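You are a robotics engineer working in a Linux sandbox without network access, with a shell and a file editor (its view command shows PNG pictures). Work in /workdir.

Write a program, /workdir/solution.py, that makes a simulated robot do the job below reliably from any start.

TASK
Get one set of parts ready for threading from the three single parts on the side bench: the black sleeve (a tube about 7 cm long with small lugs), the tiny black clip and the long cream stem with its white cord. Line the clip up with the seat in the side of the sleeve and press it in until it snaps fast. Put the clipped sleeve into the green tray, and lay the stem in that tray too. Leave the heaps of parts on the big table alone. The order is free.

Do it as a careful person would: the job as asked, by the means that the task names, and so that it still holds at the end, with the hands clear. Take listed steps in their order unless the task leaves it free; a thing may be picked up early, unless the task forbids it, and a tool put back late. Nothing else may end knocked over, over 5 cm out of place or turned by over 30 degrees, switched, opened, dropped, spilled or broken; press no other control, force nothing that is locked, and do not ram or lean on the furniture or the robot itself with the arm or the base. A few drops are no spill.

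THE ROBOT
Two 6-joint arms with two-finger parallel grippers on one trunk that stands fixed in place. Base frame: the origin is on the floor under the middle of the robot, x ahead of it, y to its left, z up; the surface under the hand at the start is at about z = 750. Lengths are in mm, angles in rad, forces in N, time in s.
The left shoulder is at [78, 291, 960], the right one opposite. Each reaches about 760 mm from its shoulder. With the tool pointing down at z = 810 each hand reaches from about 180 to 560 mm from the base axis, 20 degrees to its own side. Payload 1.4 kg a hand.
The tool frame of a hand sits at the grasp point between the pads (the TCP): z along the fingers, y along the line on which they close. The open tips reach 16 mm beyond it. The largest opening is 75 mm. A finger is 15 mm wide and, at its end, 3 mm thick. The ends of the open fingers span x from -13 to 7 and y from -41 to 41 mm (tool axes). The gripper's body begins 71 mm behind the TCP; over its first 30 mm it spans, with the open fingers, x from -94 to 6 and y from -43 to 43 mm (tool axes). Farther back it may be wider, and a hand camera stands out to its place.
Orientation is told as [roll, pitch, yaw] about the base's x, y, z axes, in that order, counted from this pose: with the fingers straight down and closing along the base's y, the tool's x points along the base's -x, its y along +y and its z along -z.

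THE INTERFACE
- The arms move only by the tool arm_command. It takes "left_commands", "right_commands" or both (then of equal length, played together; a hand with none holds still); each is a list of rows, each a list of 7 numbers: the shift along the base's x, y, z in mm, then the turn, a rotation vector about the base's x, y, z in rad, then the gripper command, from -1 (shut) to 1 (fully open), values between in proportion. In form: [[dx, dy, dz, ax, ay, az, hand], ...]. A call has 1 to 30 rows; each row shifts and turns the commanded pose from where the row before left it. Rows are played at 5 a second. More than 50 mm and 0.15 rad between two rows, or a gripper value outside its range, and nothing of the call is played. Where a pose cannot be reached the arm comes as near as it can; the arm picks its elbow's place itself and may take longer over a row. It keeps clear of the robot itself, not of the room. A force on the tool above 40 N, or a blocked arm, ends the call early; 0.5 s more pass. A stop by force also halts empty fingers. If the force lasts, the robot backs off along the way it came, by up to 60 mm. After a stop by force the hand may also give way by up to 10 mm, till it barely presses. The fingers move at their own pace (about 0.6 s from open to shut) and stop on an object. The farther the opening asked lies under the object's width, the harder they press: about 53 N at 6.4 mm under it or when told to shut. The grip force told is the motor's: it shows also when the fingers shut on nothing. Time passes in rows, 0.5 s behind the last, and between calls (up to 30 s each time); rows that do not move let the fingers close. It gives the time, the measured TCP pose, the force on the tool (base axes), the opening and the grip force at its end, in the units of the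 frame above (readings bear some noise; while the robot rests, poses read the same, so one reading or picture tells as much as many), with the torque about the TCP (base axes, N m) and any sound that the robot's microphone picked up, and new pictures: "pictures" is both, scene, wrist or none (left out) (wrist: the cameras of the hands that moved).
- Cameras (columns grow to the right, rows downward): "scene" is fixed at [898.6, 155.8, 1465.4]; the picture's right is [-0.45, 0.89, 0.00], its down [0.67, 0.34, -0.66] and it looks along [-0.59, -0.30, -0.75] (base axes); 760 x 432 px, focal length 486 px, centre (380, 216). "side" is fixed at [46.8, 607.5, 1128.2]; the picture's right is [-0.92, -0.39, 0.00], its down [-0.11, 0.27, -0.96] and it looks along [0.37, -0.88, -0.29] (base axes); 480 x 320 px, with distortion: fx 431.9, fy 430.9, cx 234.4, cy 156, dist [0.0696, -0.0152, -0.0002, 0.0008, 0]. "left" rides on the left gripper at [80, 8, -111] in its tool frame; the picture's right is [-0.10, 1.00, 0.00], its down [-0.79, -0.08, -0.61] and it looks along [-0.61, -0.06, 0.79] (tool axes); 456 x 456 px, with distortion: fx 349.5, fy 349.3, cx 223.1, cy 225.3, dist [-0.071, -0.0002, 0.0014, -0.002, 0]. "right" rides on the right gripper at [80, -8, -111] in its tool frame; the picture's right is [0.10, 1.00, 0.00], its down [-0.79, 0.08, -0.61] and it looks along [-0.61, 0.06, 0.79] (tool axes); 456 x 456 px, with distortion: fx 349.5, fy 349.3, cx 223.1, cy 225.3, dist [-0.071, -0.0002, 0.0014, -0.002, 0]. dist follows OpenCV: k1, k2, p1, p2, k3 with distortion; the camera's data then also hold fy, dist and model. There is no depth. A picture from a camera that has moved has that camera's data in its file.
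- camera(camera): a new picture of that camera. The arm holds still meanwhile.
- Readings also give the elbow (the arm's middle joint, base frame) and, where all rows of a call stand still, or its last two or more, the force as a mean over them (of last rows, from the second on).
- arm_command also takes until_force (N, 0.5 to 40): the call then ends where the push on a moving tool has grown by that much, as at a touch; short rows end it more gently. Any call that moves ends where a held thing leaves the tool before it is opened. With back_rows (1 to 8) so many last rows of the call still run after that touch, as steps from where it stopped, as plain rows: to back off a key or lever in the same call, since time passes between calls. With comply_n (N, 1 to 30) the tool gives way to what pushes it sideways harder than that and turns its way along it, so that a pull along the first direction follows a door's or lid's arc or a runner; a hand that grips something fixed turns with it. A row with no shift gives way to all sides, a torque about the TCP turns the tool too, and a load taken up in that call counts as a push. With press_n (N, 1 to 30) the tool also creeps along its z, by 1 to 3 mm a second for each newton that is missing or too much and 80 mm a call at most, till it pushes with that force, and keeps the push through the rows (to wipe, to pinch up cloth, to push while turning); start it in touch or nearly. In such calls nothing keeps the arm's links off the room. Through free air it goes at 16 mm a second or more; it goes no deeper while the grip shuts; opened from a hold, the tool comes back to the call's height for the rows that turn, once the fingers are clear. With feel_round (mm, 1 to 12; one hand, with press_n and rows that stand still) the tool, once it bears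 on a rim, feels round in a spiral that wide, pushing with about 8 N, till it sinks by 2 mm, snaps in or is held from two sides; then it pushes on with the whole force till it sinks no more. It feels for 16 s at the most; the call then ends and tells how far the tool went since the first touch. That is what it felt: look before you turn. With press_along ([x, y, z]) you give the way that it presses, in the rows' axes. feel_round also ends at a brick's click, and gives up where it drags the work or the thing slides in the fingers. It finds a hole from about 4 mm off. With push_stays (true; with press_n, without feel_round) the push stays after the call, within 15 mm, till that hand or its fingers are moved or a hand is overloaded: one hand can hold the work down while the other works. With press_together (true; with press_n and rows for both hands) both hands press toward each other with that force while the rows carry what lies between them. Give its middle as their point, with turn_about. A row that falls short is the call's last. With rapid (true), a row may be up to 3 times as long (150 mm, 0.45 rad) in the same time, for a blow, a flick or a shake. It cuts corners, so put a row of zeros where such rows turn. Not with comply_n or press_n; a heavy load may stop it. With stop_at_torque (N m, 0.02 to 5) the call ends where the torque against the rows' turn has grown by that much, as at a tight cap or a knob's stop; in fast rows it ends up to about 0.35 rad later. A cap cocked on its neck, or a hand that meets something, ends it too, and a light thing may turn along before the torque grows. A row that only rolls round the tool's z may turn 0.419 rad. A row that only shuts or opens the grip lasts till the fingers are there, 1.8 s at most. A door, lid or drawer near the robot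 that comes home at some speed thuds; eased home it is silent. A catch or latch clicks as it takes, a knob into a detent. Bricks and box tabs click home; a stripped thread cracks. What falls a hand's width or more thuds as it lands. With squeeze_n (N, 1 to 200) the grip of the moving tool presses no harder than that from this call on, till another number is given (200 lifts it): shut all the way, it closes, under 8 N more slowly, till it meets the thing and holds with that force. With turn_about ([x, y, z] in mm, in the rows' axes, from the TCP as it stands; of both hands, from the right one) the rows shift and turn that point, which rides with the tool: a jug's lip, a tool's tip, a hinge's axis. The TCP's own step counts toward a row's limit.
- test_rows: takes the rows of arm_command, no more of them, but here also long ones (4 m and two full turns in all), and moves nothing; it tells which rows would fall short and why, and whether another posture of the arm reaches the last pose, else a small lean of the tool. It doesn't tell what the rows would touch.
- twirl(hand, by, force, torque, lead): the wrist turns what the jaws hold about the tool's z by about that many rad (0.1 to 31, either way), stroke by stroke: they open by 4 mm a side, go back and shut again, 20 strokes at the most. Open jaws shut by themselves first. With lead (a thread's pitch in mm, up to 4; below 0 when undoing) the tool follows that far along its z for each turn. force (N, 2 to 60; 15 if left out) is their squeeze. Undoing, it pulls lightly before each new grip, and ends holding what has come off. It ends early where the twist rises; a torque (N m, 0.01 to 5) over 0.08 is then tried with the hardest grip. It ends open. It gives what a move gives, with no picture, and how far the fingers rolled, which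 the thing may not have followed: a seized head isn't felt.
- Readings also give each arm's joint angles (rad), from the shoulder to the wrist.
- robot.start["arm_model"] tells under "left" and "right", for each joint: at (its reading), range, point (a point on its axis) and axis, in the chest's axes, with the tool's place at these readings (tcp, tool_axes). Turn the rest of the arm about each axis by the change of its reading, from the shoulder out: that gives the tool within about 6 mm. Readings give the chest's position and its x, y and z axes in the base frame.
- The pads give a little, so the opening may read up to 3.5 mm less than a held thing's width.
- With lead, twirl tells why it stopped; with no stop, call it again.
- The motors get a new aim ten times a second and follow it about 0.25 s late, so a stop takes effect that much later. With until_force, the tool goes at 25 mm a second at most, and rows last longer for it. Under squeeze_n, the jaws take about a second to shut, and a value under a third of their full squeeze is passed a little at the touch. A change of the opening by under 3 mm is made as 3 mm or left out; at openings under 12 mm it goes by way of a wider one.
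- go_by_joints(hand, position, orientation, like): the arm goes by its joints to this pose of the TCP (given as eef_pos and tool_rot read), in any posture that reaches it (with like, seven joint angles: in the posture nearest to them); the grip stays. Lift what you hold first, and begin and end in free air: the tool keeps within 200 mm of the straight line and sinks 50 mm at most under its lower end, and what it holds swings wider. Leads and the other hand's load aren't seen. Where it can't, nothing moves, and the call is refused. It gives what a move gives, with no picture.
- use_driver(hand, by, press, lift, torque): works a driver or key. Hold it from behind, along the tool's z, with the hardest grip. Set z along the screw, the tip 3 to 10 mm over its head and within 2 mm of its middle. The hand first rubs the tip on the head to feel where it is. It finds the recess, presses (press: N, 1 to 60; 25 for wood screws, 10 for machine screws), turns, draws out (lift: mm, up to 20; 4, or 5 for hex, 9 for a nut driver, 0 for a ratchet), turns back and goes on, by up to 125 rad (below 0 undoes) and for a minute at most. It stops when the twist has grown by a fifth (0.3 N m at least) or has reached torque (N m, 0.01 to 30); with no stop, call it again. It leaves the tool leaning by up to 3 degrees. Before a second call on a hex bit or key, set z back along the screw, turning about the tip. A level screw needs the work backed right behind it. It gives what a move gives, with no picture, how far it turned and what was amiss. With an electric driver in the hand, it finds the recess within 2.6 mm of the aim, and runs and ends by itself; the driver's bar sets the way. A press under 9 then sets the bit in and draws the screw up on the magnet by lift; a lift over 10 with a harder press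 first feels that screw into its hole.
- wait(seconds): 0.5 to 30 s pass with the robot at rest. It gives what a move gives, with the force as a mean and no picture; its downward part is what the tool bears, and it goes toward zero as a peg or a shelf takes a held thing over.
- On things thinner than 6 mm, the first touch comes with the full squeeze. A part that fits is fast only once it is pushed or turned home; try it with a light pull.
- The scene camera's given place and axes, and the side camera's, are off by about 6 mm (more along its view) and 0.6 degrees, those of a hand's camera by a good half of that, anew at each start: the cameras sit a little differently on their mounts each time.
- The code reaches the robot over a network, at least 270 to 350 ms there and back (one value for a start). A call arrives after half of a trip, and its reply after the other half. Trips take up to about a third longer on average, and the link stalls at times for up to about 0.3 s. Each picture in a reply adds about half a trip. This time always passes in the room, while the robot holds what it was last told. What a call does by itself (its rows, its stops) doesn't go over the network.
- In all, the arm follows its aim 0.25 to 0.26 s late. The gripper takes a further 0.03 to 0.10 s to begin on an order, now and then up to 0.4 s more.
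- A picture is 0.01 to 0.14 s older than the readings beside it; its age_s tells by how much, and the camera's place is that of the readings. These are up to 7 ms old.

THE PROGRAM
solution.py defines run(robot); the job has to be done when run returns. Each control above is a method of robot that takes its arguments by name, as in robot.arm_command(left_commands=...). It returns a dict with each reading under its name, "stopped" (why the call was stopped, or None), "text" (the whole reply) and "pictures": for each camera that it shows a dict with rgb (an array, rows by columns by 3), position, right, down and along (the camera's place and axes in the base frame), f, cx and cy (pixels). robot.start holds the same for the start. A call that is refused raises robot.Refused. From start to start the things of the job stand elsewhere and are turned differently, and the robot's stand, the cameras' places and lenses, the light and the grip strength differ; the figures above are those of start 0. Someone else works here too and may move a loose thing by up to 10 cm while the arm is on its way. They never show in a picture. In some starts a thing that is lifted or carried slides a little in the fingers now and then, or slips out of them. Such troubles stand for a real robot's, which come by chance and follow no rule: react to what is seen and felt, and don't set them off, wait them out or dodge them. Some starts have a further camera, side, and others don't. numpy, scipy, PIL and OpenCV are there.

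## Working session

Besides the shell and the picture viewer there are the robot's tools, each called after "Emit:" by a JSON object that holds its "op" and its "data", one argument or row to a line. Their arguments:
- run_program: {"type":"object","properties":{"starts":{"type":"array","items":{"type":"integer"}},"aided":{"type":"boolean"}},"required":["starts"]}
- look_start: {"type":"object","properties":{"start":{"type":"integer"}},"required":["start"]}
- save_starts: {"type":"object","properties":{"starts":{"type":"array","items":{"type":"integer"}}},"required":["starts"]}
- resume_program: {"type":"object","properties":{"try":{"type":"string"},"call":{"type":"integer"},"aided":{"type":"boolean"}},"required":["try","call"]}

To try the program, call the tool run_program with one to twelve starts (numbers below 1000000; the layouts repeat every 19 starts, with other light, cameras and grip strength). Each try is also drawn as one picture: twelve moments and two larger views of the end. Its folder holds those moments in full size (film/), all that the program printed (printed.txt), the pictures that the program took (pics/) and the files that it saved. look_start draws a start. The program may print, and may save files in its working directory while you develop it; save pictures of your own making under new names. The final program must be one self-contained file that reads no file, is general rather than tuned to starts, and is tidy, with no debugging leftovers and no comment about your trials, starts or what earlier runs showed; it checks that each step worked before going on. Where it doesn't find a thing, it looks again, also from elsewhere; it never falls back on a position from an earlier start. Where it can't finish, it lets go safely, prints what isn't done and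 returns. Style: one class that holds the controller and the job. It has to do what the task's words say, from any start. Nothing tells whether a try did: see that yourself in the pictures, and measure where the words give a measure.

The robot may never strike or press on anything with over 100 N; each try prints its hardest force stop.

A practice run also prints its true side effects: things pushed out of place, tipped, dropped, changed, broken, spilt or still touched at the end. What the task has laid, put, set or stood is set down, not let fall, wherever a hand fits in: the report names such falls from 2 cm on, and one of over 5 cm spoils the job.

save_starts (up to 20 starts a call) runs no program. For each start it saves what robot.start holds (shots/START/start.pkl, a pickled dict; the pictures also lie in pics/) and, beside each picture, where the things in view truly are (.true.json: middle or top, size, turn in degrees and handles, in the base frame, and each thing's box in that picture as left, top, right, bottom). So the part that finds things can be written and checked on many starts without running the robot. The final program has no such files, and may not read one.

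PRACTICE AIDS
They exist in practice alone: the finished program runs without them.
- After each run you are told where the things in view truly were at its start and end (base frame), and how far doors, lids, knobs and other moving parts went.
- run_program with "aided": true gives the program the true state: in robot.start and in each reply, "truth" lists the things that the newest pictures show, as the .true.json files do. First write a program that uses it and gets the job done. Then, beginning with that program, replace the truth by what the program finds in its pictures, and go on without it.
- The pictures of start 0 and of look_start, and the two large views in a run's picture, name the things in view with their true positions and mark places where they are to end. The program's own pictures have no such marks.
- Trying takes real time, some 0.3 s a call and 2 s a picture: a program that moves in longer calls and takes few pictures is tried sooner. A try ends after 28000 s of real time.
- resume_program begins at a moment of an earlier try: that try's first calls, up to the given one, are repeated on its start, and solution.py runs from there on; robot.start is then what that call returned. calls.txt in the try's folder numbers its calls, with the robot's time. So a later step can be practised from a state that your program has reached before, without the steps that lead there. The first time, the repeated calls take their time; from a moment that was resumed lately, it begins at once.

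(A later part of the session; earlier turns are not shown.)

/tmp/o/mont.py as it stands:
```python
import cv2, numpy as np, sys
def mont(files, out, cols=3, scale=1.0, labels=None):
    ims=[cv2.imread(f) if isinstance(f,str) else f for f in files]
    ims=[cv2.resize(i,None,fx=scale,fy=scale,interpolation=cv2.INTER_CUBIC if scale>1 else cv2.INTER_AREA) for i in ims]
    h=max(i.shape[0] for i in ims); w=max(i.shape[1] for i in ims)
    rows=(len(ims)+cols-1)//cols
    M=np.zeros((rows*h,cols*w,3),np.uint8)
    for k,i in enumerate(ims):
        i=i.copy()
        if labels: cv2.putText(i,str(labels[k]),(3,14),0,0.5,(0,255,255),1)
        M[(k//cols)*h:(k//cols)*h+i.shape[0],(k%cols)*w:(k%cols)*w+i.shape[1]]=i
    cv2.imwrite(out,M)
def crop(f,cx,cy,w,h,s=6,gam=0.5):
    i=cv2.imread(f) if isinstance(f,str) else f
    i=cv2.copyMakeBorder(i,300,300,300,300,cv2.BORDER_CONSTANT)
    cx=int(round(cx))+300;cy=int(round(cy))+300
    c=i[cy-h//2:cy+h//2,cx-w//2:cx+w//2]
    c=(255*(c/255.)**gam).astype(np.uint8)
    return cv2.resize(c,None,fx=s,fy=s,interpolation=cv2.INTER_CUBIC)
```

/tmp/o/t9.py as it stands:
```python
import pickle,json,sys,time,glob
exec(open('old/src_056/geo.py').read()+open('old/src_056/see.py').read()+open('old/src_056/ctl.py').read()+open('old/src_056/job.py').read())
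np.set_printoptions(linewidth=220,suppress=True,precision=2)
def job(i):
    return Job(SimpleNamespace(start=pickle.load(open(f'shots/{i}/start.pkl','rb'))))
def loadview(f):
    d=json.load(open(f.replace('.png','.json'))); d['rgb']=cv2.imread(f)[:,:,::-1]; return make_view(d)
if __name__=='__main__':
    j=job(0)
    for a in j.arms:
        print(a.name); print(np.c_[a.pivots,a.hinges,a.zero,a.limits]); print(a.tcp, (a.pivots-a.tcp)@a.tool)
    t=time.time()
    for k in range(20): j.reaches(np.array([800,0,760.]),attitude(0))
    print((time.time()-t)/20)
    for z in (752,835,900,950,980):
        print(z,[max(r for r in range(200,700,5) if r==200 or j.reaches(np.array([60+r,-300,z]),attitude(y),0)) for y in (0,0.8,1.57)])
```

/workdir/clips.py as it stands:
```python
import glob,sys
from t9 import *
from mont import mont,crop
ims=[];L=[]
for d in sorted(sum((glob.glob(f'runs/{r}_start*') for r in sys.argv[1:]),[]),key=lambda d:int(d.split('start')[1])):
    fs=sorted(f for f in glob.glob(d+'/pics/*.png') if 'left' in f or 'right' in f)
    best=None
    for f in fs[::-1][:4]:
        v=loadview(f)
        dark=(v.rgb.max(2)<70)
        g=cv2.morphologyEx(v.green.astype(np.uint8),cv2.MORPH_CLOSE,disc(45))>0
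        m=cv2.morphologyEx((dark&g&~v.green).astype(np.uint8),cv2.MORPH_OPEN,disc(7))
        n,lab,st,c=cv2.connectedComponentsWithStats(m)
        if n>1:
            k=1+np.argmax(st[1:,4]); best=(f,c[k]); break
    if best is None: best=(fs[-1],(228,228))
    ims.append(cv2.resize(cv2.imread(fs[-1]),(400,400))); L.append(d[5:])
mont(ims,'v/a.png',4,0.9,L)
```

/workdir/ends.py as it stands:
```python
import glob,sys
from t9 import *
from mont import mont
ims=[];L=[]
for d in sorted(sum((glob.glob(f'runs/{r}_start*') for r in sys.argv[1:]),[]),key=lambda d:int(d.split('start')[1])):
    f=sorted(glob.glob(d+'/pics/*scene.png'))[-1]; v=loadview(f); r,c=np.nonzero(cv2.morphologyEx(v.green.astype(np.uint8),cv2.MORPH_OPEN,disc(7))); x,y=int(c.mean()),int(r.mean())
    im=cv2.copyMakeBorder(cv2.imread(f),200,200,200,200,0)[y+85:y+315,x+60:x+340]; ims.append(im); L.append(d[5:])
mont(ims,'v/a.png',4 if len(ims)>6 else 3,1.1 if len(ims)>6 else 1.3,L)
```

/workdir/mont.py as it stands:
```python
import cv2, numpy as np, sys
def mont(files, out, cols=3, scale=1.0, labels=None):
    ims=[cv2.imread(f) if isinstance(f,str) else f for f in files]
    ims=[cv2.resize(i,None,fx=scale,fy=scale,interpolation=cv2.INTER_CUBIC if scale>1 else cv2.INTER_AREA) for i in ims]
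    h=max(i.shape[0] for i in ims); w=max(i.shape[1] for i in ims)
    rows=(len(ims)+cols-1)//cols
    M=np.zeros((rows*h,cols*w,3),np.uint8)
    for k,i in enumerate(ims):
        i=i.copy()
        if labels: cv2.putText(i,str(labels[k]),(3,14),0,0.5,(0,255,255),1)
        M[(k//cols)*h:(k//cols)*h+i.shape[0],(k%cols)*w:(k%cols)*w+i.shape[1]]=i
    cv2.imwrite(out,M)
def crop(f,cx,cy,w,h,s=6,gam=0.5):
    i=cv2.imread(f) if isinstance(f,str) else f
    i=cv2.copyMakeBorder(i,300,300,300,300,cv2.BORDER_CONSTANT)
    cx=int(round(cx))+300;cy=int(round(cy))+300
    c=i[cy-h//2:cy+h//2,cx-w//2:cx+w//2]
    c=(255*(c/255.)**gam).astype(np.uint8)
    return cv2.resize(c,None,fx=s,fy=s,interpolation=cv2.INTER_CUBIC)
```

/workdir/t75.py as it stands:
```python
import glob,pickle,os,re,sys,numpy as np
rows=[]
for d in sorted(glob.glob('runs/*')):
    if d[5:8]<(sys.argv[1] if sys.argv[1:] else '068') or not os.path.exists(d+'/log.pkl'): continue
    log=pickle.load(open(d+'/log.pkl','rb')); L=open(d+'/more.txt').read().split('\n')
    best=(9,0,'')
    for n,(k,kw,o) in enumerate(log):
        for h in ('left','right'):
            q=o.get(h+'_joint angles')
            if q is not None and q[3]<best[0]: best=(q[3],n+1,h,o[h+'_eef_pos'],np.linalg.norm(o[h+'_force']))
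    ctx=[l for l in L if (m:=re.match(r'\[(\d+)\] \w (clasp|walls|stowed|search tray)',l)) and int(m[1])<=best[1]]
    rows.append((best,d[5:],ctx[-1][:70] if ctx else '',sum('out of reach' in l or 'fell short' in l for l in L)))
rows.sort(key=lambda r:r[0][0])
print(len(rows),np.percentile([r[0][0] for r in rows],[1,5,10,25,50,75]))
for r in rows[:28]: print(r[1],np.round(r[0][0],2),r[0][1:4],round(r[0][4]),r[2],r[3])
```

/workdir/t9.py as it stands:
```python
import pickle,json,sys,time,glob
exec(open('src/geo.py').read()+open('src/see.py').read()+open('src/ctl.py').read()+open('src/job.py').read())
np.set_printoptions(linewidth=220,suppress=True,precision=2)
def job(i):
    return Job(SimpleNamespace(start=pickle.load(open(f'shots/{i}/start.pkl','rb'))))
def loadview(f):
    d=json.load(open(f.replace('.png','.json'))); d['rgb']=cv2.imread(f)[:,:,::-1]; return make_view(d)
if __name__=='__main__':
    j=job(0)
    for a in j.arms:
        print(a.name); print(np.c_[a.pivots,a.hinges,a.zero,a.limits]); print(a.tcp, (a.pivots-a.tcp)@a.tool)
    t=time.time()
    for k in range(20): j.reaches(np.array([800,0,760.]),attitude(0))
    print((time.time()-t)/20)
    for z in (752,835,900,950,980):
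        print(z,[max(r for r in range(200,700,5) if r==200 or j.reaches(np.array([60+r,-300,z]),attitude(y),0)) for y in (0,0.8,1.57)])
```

View /workdir/v/a.png

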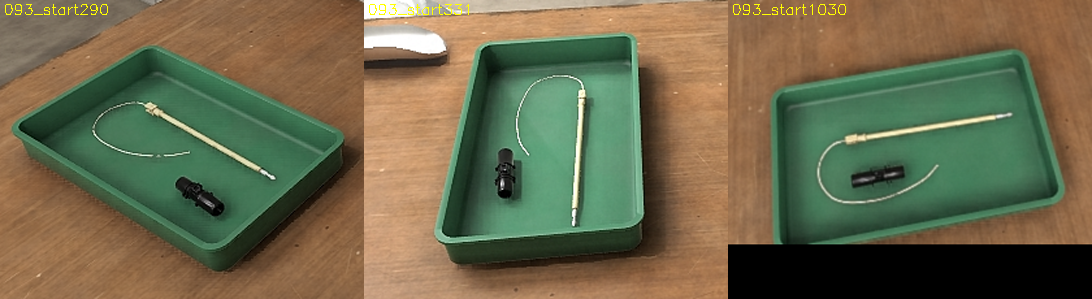

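Emit:
{"op": "run_program", "data": {
  "starts": [1042,1043,1044,1045,1046,1047,1048,1049,1050,1051,1052,1053]
}}

```text
start 1042: the program ran to its end; ended at 305 s after 194 calls; force stops 0; side effects: none; picture: runs/094_start1042/film.png
truly, at the start (base frame, mm): spare black sleeve middle [365.0, 0.0, 758.0], turned -71.0 degrees; green tray middle [623.0, 126.0, 776.0], turned 92.0 degrees; spare stem middle [524.0, -11.0, 754.0], turned 100.0 degrees; loose clip middle [380.0, -120.0, 752.0], turned -90.0 degrees
truly, at the end (base frame, mm): spare black sleeve middle [544.0, 115.0, 762.0], turned 2.0 degrees; green tray middle [623.0, 135.0, 772.0], turned 93.0 degrees; spare stem middle [621.0, 180.0, 758.0], turned -172.0 degrees; white tip middle [508.0, 164.0, 757.0], turned to 1.3 degrees (shut 0.0, open 90.0); loose clip middle [546.0, 116.0, 771.0], turned 3.0 degrees
truly, parts that move: white tip turns from 0 (shut) to 90 (open) degrees: -1.2 at the start, -73.7 to 1.3 on the way, 1.3 at the end
Done.

start 1043: the program ran to its end; ended at 323 s after 203 calls; force stops 0; side effects: none; picture: runs/094_start1043/film.png
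truly, at the start (base frame, mm): spare black sleeve middle [316.0, -96.0, 758.0], turned 17.0 degrees; green tray middle [623.0, 125.0, 776.0], turned 92.0 degrees; spare stem middle [524.0, -11.0, 754.0], turned 100.0 degrees; loose clip middle [380.0, -120.0, 752.0], turned -90.0 degrees; stem's tied cord middle [641.0, -111.0, 752.0]
truly, at the end (base frame, mm): spare black sleeve middle [539.0, 113.0, 762.0], turned 2.0 degrees; green tray middle [615.0, 139.0, 772.0], turned 92.0 degrees; spare stem middle [617.0, 167.0, 759.0], turned -178.0 degrees; white tip middle [503.0, 162.0, 757.0], turned to -1.2 degrees (shut 0.0, open 90.0); loose clip middle [541.0, 113.0, 771.0], turned -178.0 degrees
truly, parts that move: white tip turns from 0 (shut) to 90 (open) degrees: -1.2 at the start, -68.4 to -0.5 on the way, -1.2 at the end
Done.

start 1044: the program ran to its end; ended at 330 s after 223 calls; force stops 0; side effects: none; picture: runs/094_start1044/film.png
truly, at the start (base frame, mm): spare black sleeve middle [427.0, 92.0, 758.0], turned -139.0 degrees; green tray middle [525.0, -173.0, 776.0], turned 2.0 degrees; spare stem middle [389.0, -74.0, 754.0], turned 10.0 degrees; stem's tied cord middle [289.0, -191.0, 752.0]; loose clip middle [280.0, 70.0, 752.0], turned 180.0 degrees
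truly, at the end (base frame, mm): spare black sleeve middle [551.0, -149.0, 762.0], turned -88.0 degrees; green tray middle [526.0, -171.0, 772.0], turned 2.0 degrees; spare stem middle [491.0, -173.0, 759.0], turned 89.0 degrees; stem's tied cord middle [535.0, -274.0, 756.0]; loose clip middle [551.0, -151.0, 771.0], turned -88.0 degrees; white tip middle [493.0, -59.0, 757.0], turned to -1.2 degrees (shut 0.0, open 90.0)
truly, parts that move: white tip turns from 0 (shut) to 90 (open) degrees: -1.2 at the start, -77.8 to -1.2 on the way, -1.2 at the end
Done.

start 1045: the program ran to its end; ended at 342 s after 211 calls; force stops 0; side effects: none; picture: runs/094_start1045/film.png
truly, at the start (base frame, mm): spare black sleeve middle [294.0, -32.0, 758.0], turned -39.0 degrees; green tray middle [575.0, -173.0, 776.0], turned 2.0 degrees; spare stem middle [439.0, -74.0, 754.0], turned 10.0 degrees; loose clip middle [330.0, 70.0, 752.0], turned 180.0 degrees; stem's tied cord middle [339.0, -191.0, 752.0]
truly, at the end (base frame, mm): spare black sleeve middle [698.0, -75.0, 762.0], turned 88.0 degrees; green tray middle [674.0, -170.0, 772.0], turned -2.0 degrees; spare stem middle [653.0, -172.0, 759.0], turned 90.0 degrees
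truly, parts that move: white tip turns from 0 (shut) to 90 (open) degrees: -1.2 at the start, -90 to -1.2 on the way, -1.2 at the end
Setback: the tray has been moved.
Done.

start 1046: the program ran to its end; ended at 329 s after 219 calls; force stops 0; side effects: none; picture: runs/094_start1046/film.png
truly, at the start (base frame, mm): spare black sleeve middle [269.0, 5.0, 758.0], turned 11.0 degrees; green tray middle [525.0, -173.0, 776.0], turned 2.0 degrees; spare stem middle [389.0, -74.0, 754.0], turned 10.0 degrees; loose clip middle [280.0, 70.0, 752.0], turned 180.0 degrees; stem's tied cord middle [289.0, -191.0, 752.0]
truly, at the end (base frame, mm): spare black sleeve middle [556.0, -131.0, 762.0], turned -92.0 degrees; green tray middle [519.0, -179.0, 772.0], turned 0.0 degrees; spare stem middle [491.0, -163.0, 759.0], turned 89.0 degrees; stem's tied cord middle [538.0, -249.0, 756.0]; loose clip middle [556.0, -133.0, 771.0], turned 88.0 degrees; white tip middle [493.0, -49.0, 757.0], turned to -1.2 degrees (shut 0.0, open 90.0)
truly, parts that move: white tip turns from 0 (shut) to 90 (open) degrees: -1.2 at the start, -81.4 to -1.2 on the way, -1.2 at the end
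Setback: the sleeve already lies in the tray.
Done.

start 1047: the program ran to its end; ended at 339 s after 219 calls; force stops 0; side effects: none; picture: runs/094_start1047/film.png
truly, at the start (base frame, mm): spare black sleeve middle [418.0, 144.0, 758.0], turned -70.0 degrees; green tray middle [525.0, -123.0, 776.0], turned 2.0 degrees; spare stem middle [389.0, -24.0, 754.0], turned 10.0 degrees; stem's tied cord middle [289.0, -141.0, 752.0]; loose clip middle [280.0, 120.0, 752.0], turned 180.0 degrees
truly, at the end (base frame, mm): spare black sleeve middle [559.0, -117.0, 762.0], turned -89.0 degrees; green tray middle [500.0, -179.0, 772.0], turned 2.0 degrees; spare stem middle [473.0, -186.0, 759.0], turned 91.0 degrees; stem's tied cord middle [521.0, -271.0, 756.0]; white tip middle [472.0, -71.0, 757.0], turned to -1.2 degrees (shut 0.0, open 90.0); loose clip middle [559.0, -119.0, 771.0], turned 91.0 degrees
truly, parts that move: white tip turns from 0 (shut) to 90 (open) degrees: -1.2 at the start, -83.2 to -1.2 on the way, -1.2 at the end
Setback: the tray has been moved.
Done.

start 1048: the program ran to its end; ended at 259 s after 171 calls; force stops 0; side effects: none; picture: runs/094_start1048/film.png
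truly, at the start (base frame, mm): spare black sleeve middle [334.0, 154.0, 758.0], turned 30.0 degrees; green tray middle [525.0, -123.0, 776.0], turned 2.0 degrees; spare stem middle [389.0, -24.0, 754.0], turned 10.0 degrees; stem's tied cord middle [289.0, -141.0, 752.0]; loose clip middle [280.0, 120.0, 752.0], turned 180.0 degrees
truly, at the end (base frame, mm): spare black sleeve middle [539.0, -170.0, 762.0], turned 90.0 degrees; green tray middle [517.0, -219.0, 772.0], turned 2.0 degrees; spare stem middle [484.0, -216.0, 759.0], turned 91.0 degrees; stem's tied cord middle [527.0, -315.0, 756.0]; white tip middle [483.0, -101.0, 757.0], turned to -1.2 degrees (shut 0.0, open 90.0); loose clip middle [539.0, -168.0, 771.0], turned -90.0 degrees
truly, parts that move: white tip turns from 0 (shut) to 90 (open) degrees: -1.2 at the start, -79.6 to -1.1 on the way, -1.2 at the end
Setback: the tray has been moved.
Done.

start 1049: the program ran to its end; ended at 354 s after 224 calls; force stops 0; side effects: none; picture: runs/094_start1049/film.png
truly, at the start (base frame, mm): spare black sleeve middle [432.0, 133.0, 758.0], turned 14.0 degrees; green tray middle [575.0, -123.0, 776.0], turned 2.0 degrees; spare stem middle [439.0, -24.0, 754.0], turned 10.0 degrees; stem's tied cord middle [339.0, -141.0, 752.0]; loose clip middle [330.0, 120.0, 752.0], turned 180.0 degrees
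truly, at the end (base frame, mm): spare black sleeve middle [662.0, -69.0, 762.0], turned 93.0 degrees; green tray middle [635.0, -120.0, 772.0], turned -1.0 degrees; spare stem middle [614.0, -119.0, 758.0], turned 94.0 degrees
truly, parts that move: white tip turns from 0 (shut) to 90 (open) degrees: -1.2 at the start, -89.6 to 28.2 on the way, 28.2 at the end
Setback: the tray has been moved.
Done.

start 1050: the program ran to its end; ended at 342 s after 217 calls; force stops 0; side effects: none; picture: runs/094_start1050/film.png
truly, at the start (base frame, mm): spare black sleeve middle [394.0, 142.0, 758.0], turned -62.0 degrees; green tray middle [525.0, -173.0, 776.0], turned 2.0 degrees; spare stem middle [389.0, -74.0, 754.0], turned 10.0 degrees; stem's tied cord middle [289.0, -191.0, 752.0]; loose clip middle [280.0, 70.0, 752.0], turned 180.0 degrees
truly, at the end (base frame, mm): spare black sleeve middle [578.0, -108.0, 762.0], turned -93.0 degrees; green tray middle [524.0, -177.0, 772.0], turned 1.0 degrees; spare stem middle [499.0, -189.0, 759.0], turned 91.0 degrees; stem's tied cord middle [543.0, -268.0, 756.0]; white tip middle [496.0, -74.0, 757.0], turned to -1.2 degrees (shut 0.0, open 90.0)
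truly, parts that move: white tip turns from 0 (shut) to 90 (open) degrees: -1.2 at the start, -76.1 to -1.2 on the way, -1.2 at the end
Done.

start 1051: the program ran to its end; ended at 330 s after 215 calls; force stops 0; side effects: none; picture: runs/094_start1051/film.png
truly, at the start (base frame, mm): spare black sleeve middle [256.0, -53.0, 758.0], turned 83.0 degrees; green tray middle [520.0, -176.0, 776.0], turned 3.0 degrees; spare stem middle [383.0, -77.0, 754.0], turned 7.0 degrees; loose clip middle [280.0, 70.0, 752.0], turned 180.0 degrees; stem's tied cord middle [246.0, -161.0, 760.0]
truly, at the end (base frame, mm): spare black sleeve middle [542.0, -257.0, 762.0], turned 93.0 degrees; green tray middle [516.0, -179.0, 772.0], turned 2.0 degrees; spare stem middle [486.0, -196.0, 758.0], turned -88.0 degrees; white tip middle [484.0, -308.0, 757.0], turned to -31.2 degrees (shut 0.0, open 90.0); loose clip middle [542.0, -255.0, 771.0], turned 92.0 degrees; stem's tied cord middle [514.0, -89.0, 756.0]
truly, parts that move: white tip turns from 0 (shut) to 90 (open) degrees: 0.6 at the start, -31.4 to 0.8 on the way, -31.2 at the end
Done.

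start 1052: the program ran to its end; ended at 335 s after 212 calls; force stops 0; side effects: none; picture: runs/094_start1052/film.png
truly, at the start (base frame, mm): spare black sleeve middle [367.0, -20.0, 758.0], turned -142.0 degrees; green tray middle [623.0, 125.0, 776.0], turned 92.0 degrees; spare stem middle [524.0, -11.0, 754.0], turned 100.0 degrees; loose clip middle [380.0, -120.0, 752.0], turned -90.0 degrees; stem's tied cord middle [641.0, -111.0, 752.0]
truly, at the end (base frame, mm): spare black sleeve middle [557.0, 113.0, 762.0], turned 1.0 degrees; green tray middle [620.0, 135.0, 772.0], turned 91.0 degrees; spare stem middle [616.0, 164.0, 759.0], turned -179.0 degrees; white tip middle [502.0, 163.0, 757.0], turned to -1.2 degrees (shut 0.0, open 90.0); loose clip middle [559.0, 113.0, 771.0], turned 1.0 degrees
truly, parts that move: white tip turns from 0 (shut) to 90 (open) degrees: -1.2 at the start, -72.1 to -0.3 on the way, -1.2 at the end
Done.

start 1053: the program ran to its end; ended at 313 s after 207 calls; force stops 0; side effects: none; picture: runs/094_start1053/film.png
truly, at the start (base frame, mm): spare black sleeve middle [400.0, 204.0, 758.0], turned 168.0 degrees; green tray middle [575.0, -73.0, 776.0], turned 2.0 degrees; spare stem middle [439.0, 26.0, 754.0], turned 10.0 degrees; stem's tied cord middle [339.0, -91.0, 752.0]; loose clip middle [330.0, 170.0, 752.0], turned 180.0 degrees
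truly, at the end (base frame, mm): spare black sleeve middle [586.0, -74.0, 762.0], turned 95.0 degrees; green tray middle [543.0, -145.0, 772.0], turned 1.0 degrees; spare stem middle [516.0, -147.0, 759.0], turned 91.0 degrees; stem's tied cord middle [567.0, -230.0, 755.0]
truly, parts that move: white tip turns from 0 (shut) to 90 (open) degrees: -1 at the start, -82.2 to -0.9 on the way, -1.2 at the end
Setback: the tray has been moved.
Done.
```

```bash
cd /workdir && python3 ends.py 094 && cp v/a.png v/ends094.png && python3 clips.py 094 && cp v/a.png v/clips094.png && python3 t75.py 094
```

```text
Traceback (most recent call last):
  File "/workdir/t75.py", line 14, in <module>
    print(len(rows),np.percentile([r[0][0] for r in rows],[1,5,10,25,50,75]))
                    ~~~~~~~~~~~~~^^^^^^^^^^^^^^^^^^^^^^^^^^^^^^^^^^^^^^^^^^^
    return _quantile_unchecked(
        a, q, axis, out, overwrite_input, method, keepdims, weights)
    return _ureduce(a,
                    func=_quantile_ureduce_func,
    ...<5 lines>...
                    overwrite_input=overwrite_input,
                    method=method)
    r = func(a, **kwargs)
    result = _quantile(arr,
                       quantiles=q,
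    ...<2 lines>...
                       out=out,
                       weights=wgt)
    slices_having_nans = np.isnan(arr[-1, ...])
                                  ~~~^^^^^^^^^
IndexError: index -1 is out of bounds for axis 0 with size 0
```

View /workdir/v/ends094.png

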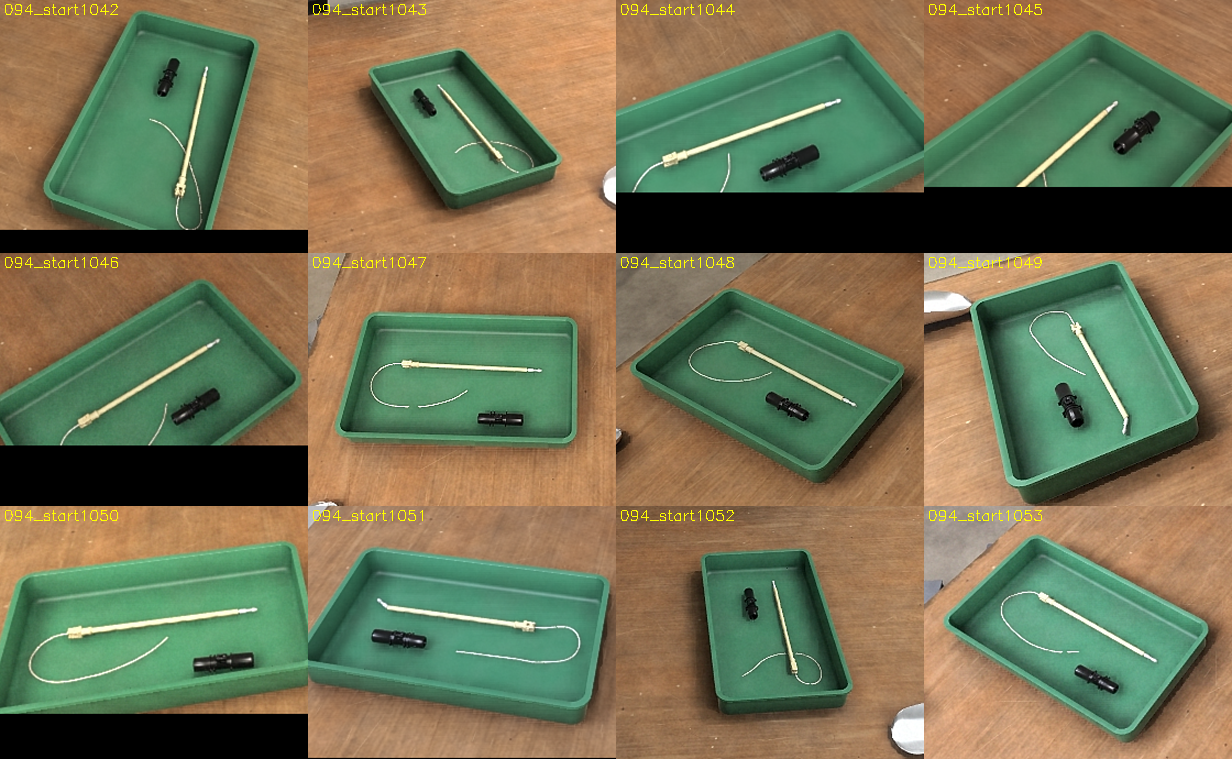

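View /workdir/v/clips094.png

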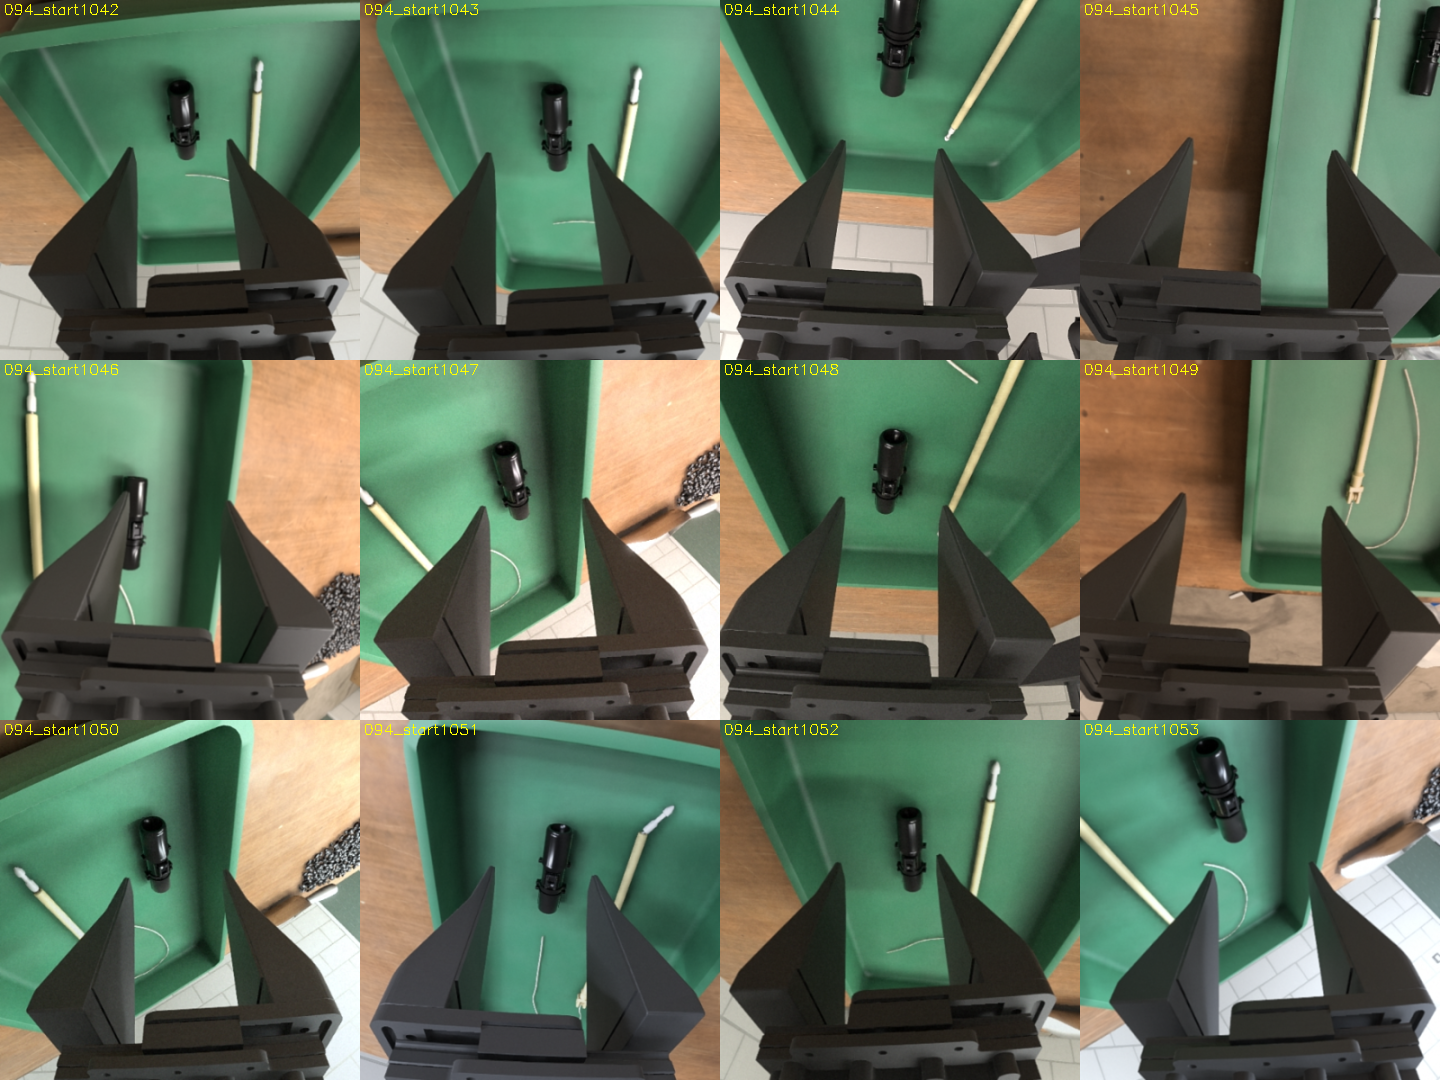

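View /workdir/runs/094_start1045/film.png

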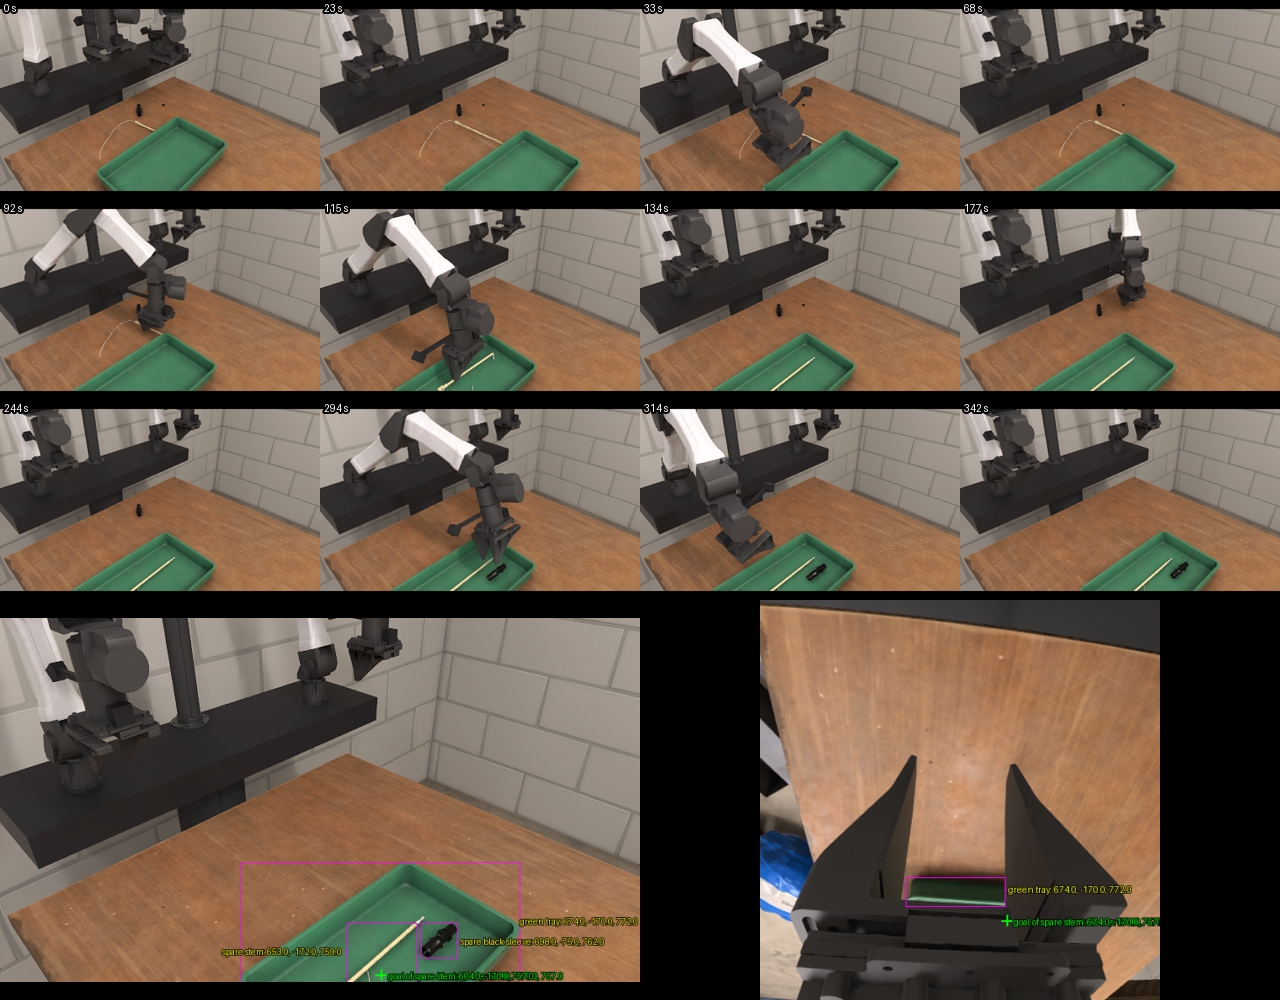

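```bash
cd /workdir && cat clips2.py; for s in 1045 1049 1050 1053; do echo $s; ls runs/094_start$s/pics/*.png | tail -8 | xargs -n1 basename | tr '\n' ' '; echo; grep -in "snap\|pop\|thud\|slip\|leaves\|left the" runs/094_start$s/calls.txt | head; done; ls runs/094_start1045 runs/094_start1045/film; tail -5 runs/094_start1045/calls.txt
```

```text
import glob,sys,cv2
from mont import mont,crop
P={1000:(143,118),1001:(148,72),1002:(188,72),1003:(160,88),1004:(173,125),1005:(192,135),1006:(193,55),1007:(195,155),1008:(197,172),1009:(157,128),1010:(153,133),1011:(196,118)}
ims=[];L=[]
for s,(x,y) in P.items():
    d=f'runs/084_start{s}'
    f=sorted(f for f in glob.glob(d+'/pics/*.png') if 'left' in f or 'right' in f)[-1]
    ims.append(crop(f,x*456/360,y*456/360,60,70,5,0.45)); L.append(str(s))
mont(ims,'v/b.png',4,1,L)
1045
215_right.png 218_scene.png 221_right.png 223_right.png 225_right.png 227_right.png 228_scene.png 244_scene.png 
1049
228_right.png 231_scene.png 235_right.png 237_right.png 239_right.png 241_right.png 242_scene.png 257_scene.png 
1050
213_scene.png 214_scene.png 218_left.png 224_left.png 234_scene.png 235_left.png 246_left.png 249_scene.png 
1053
202_scene.png 203_scene.png 206_left.png 212_left.png 223_scene.png 224_left.png 235_left.png 238_scene.png 
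runs/094_start1045:
calls.txt
film
film.png
pics
printed.txt
solution.py

runs/094_start1045/film:
00_0s.png
01_23s.png
02_33s.png
03_68s.png
04_92s.png
05_115s.png
06_134s.png
07_177s.png
08_244s.png
09_294s.png
10_314s.png
11_342s.png
207 334.8 s arm_command
208 335.9 s arm_command
209 336.9 s arm_command
210 341.3 s arm_command
211 341.7 s camera
```

```bash
cd /workdir && cat mont.py; cat > t78.py <<'EOF'
import glob,cv2
from mont import mont
fs=[f for f in sorted(glob.glob('runs/094_start1045/pics/*.png')) if ('left' in f or 'right' in f)]
print([f.split('/')[-1] for f in fs])
sel=[f for f in fs if 60<int(f.split('/')[-1][:3])<100][:4]+fs[-8:]
mont([cv2.imread(f) for f in sel],'v/b.png',4,0.8,[f.split('/')[-1] for f in sel])
EOF
python3 t78.py
```

```text
import cv2, numpy as np, sys
def mont(files, out, cols=3, scale=1.0, labels=None):
    ims=[cv2.imread(f) if isinstance(f,str) else f for f in files]
    ims=[cv2.resize(i,None,fx=scale,fy=scale,interpolation=cv2.INTER_CUBIC if scale>1 else cv2.INTER_AREA) for i in ims]
    h=max(i.shape[0] for i in ims); w=max(i.shape[1] for i in ims)
    rows=(len(ims)+cols-1)//cols
    M=np.zeros((rows*h,cols*w,3),np.uint8)
    for k,i in enumerate(ims):
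        i=i.copy()
        if labels: cv2.putText(i,str(labels[k]),(3,14),0,0.5,(0,255,255),1)
        M[(k//cols)*h:(k//cols)*h+i.shape[0],(k%cols)*w:(k%cols)*w+i.shape[1]]=i
    cv2.imwrite(out,M)
def crop(f,cx,cy,w,h,s=6,gam=0.5):
    i=cv2.imread(f) if isinstance(f,str) else f
    i=cv2.copyMakeBorder(i,300,300,300,300,cv2.BORDER_CONSTANT)
    cx=int(round(cx))+300;cy=int(round(cy))+300
    c=i[cy-h//2:cy+h//2,cx-w//2:cx+w//2]
    c=(255*(c/255.)**gam).astype(np.uint8)
    return cv2.resize(c,None,fx=s,fy=s,interpolation=cv2.INTER_CUBIC)
['000_left.png', '000_right.png', '007_right.png', '009_right.png', '011_right.png', '014_right.png', '023_right.png', '056_right.png', '058_right.png', '060_right.png', '063_right.png', '068_right.png', '086_right.png', '098_right.png', '106_left.png', '108_left.png', '111_left.png', '113_left.png', '115_left.png', '119_left.png', '122_left.png', '131_left.png', '134_left.png', '139_left.png', '143_left.png', '144_left.png', '148_left.png', '151_left.png', '155_left.png', '163_left.png', '166_left.png', '170_left.png', '173_left.png', '186_right.png', '191_right.png', '204_right.png', '215_right.png', '221_right.png', '223_right.png', '225_right.png', '227_right.png']
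```

View /workdir/v/b.png

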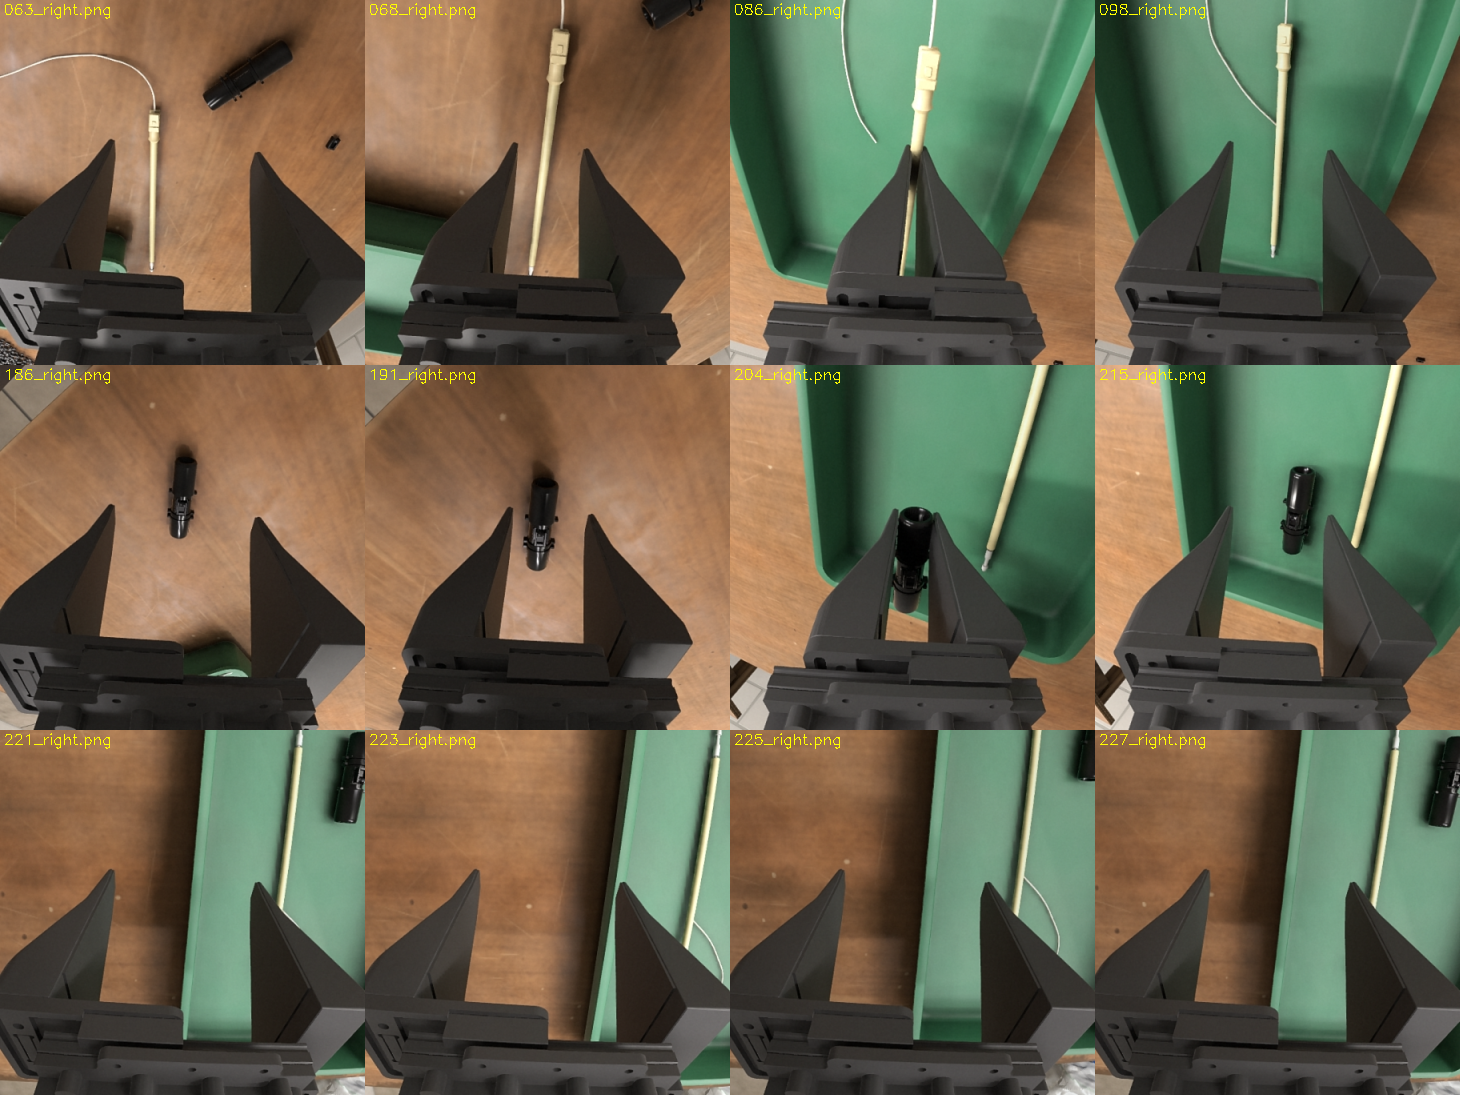

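```bash
cd /workdir && cat > t79.py <<'EOF'
import glob,cv2
from mont import mont,crop
fs=[f for f in sorted(glob.glob('runs/094_start1049/pics/*.png')) if ('left' in f or 'right' in f)]
print(fs[-6:])
L=[('runs/094_start1045/pics/215_right.png',258,185),('runs/094_start1049/pics/228_right.png',None,None),('runs/094_start1050/pics/246_left.png',197,175),('runs/094_start1053/pics/235_left.png',180,90)]
ims=[]
for f,x,y in L:
    if x is None:
        im=cv2.imread(f); d=(im.max(2)<25).astype('uint8'); d[230:]=0
        n,lab,st,c=cv2.connectedComponentsWithStats(cv2.morphologyEx(d,cv2.MORPH_CLOSE,cv2.getStructuringElement(0,(5,5))))
        k=1+st[1:,4].argmax(); x,y=c[k]; print(x,y)
    ims.append(crop(f,x,y,80,150,4.5,0.45))
f=sorted(f for f in glob.glob('runs/094_start1052/pics/*.png') if 'left' in f or 'right' in f)[-1]
ims.append(crop(f,238,165,80,150,4.5,0.45))
mont(ims,'v/b.png',5,0.8,['1045','1049','1050','1053','1052 (ref)'])
EOF
python3 t79.py
```

```text
['runs/094_start1049/pics/216_right.png', 'runs/094_start1049/pics/228_right.png', 'runs/094_start1049/pics/235_right.png', 'runs/094_start1049/pics/237_right.png', 'runs/094_start1049/pics/239_right.png', 'runs/094_start1049/pics/241_right.png']
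255.9945652173913 81.19384057971014
```

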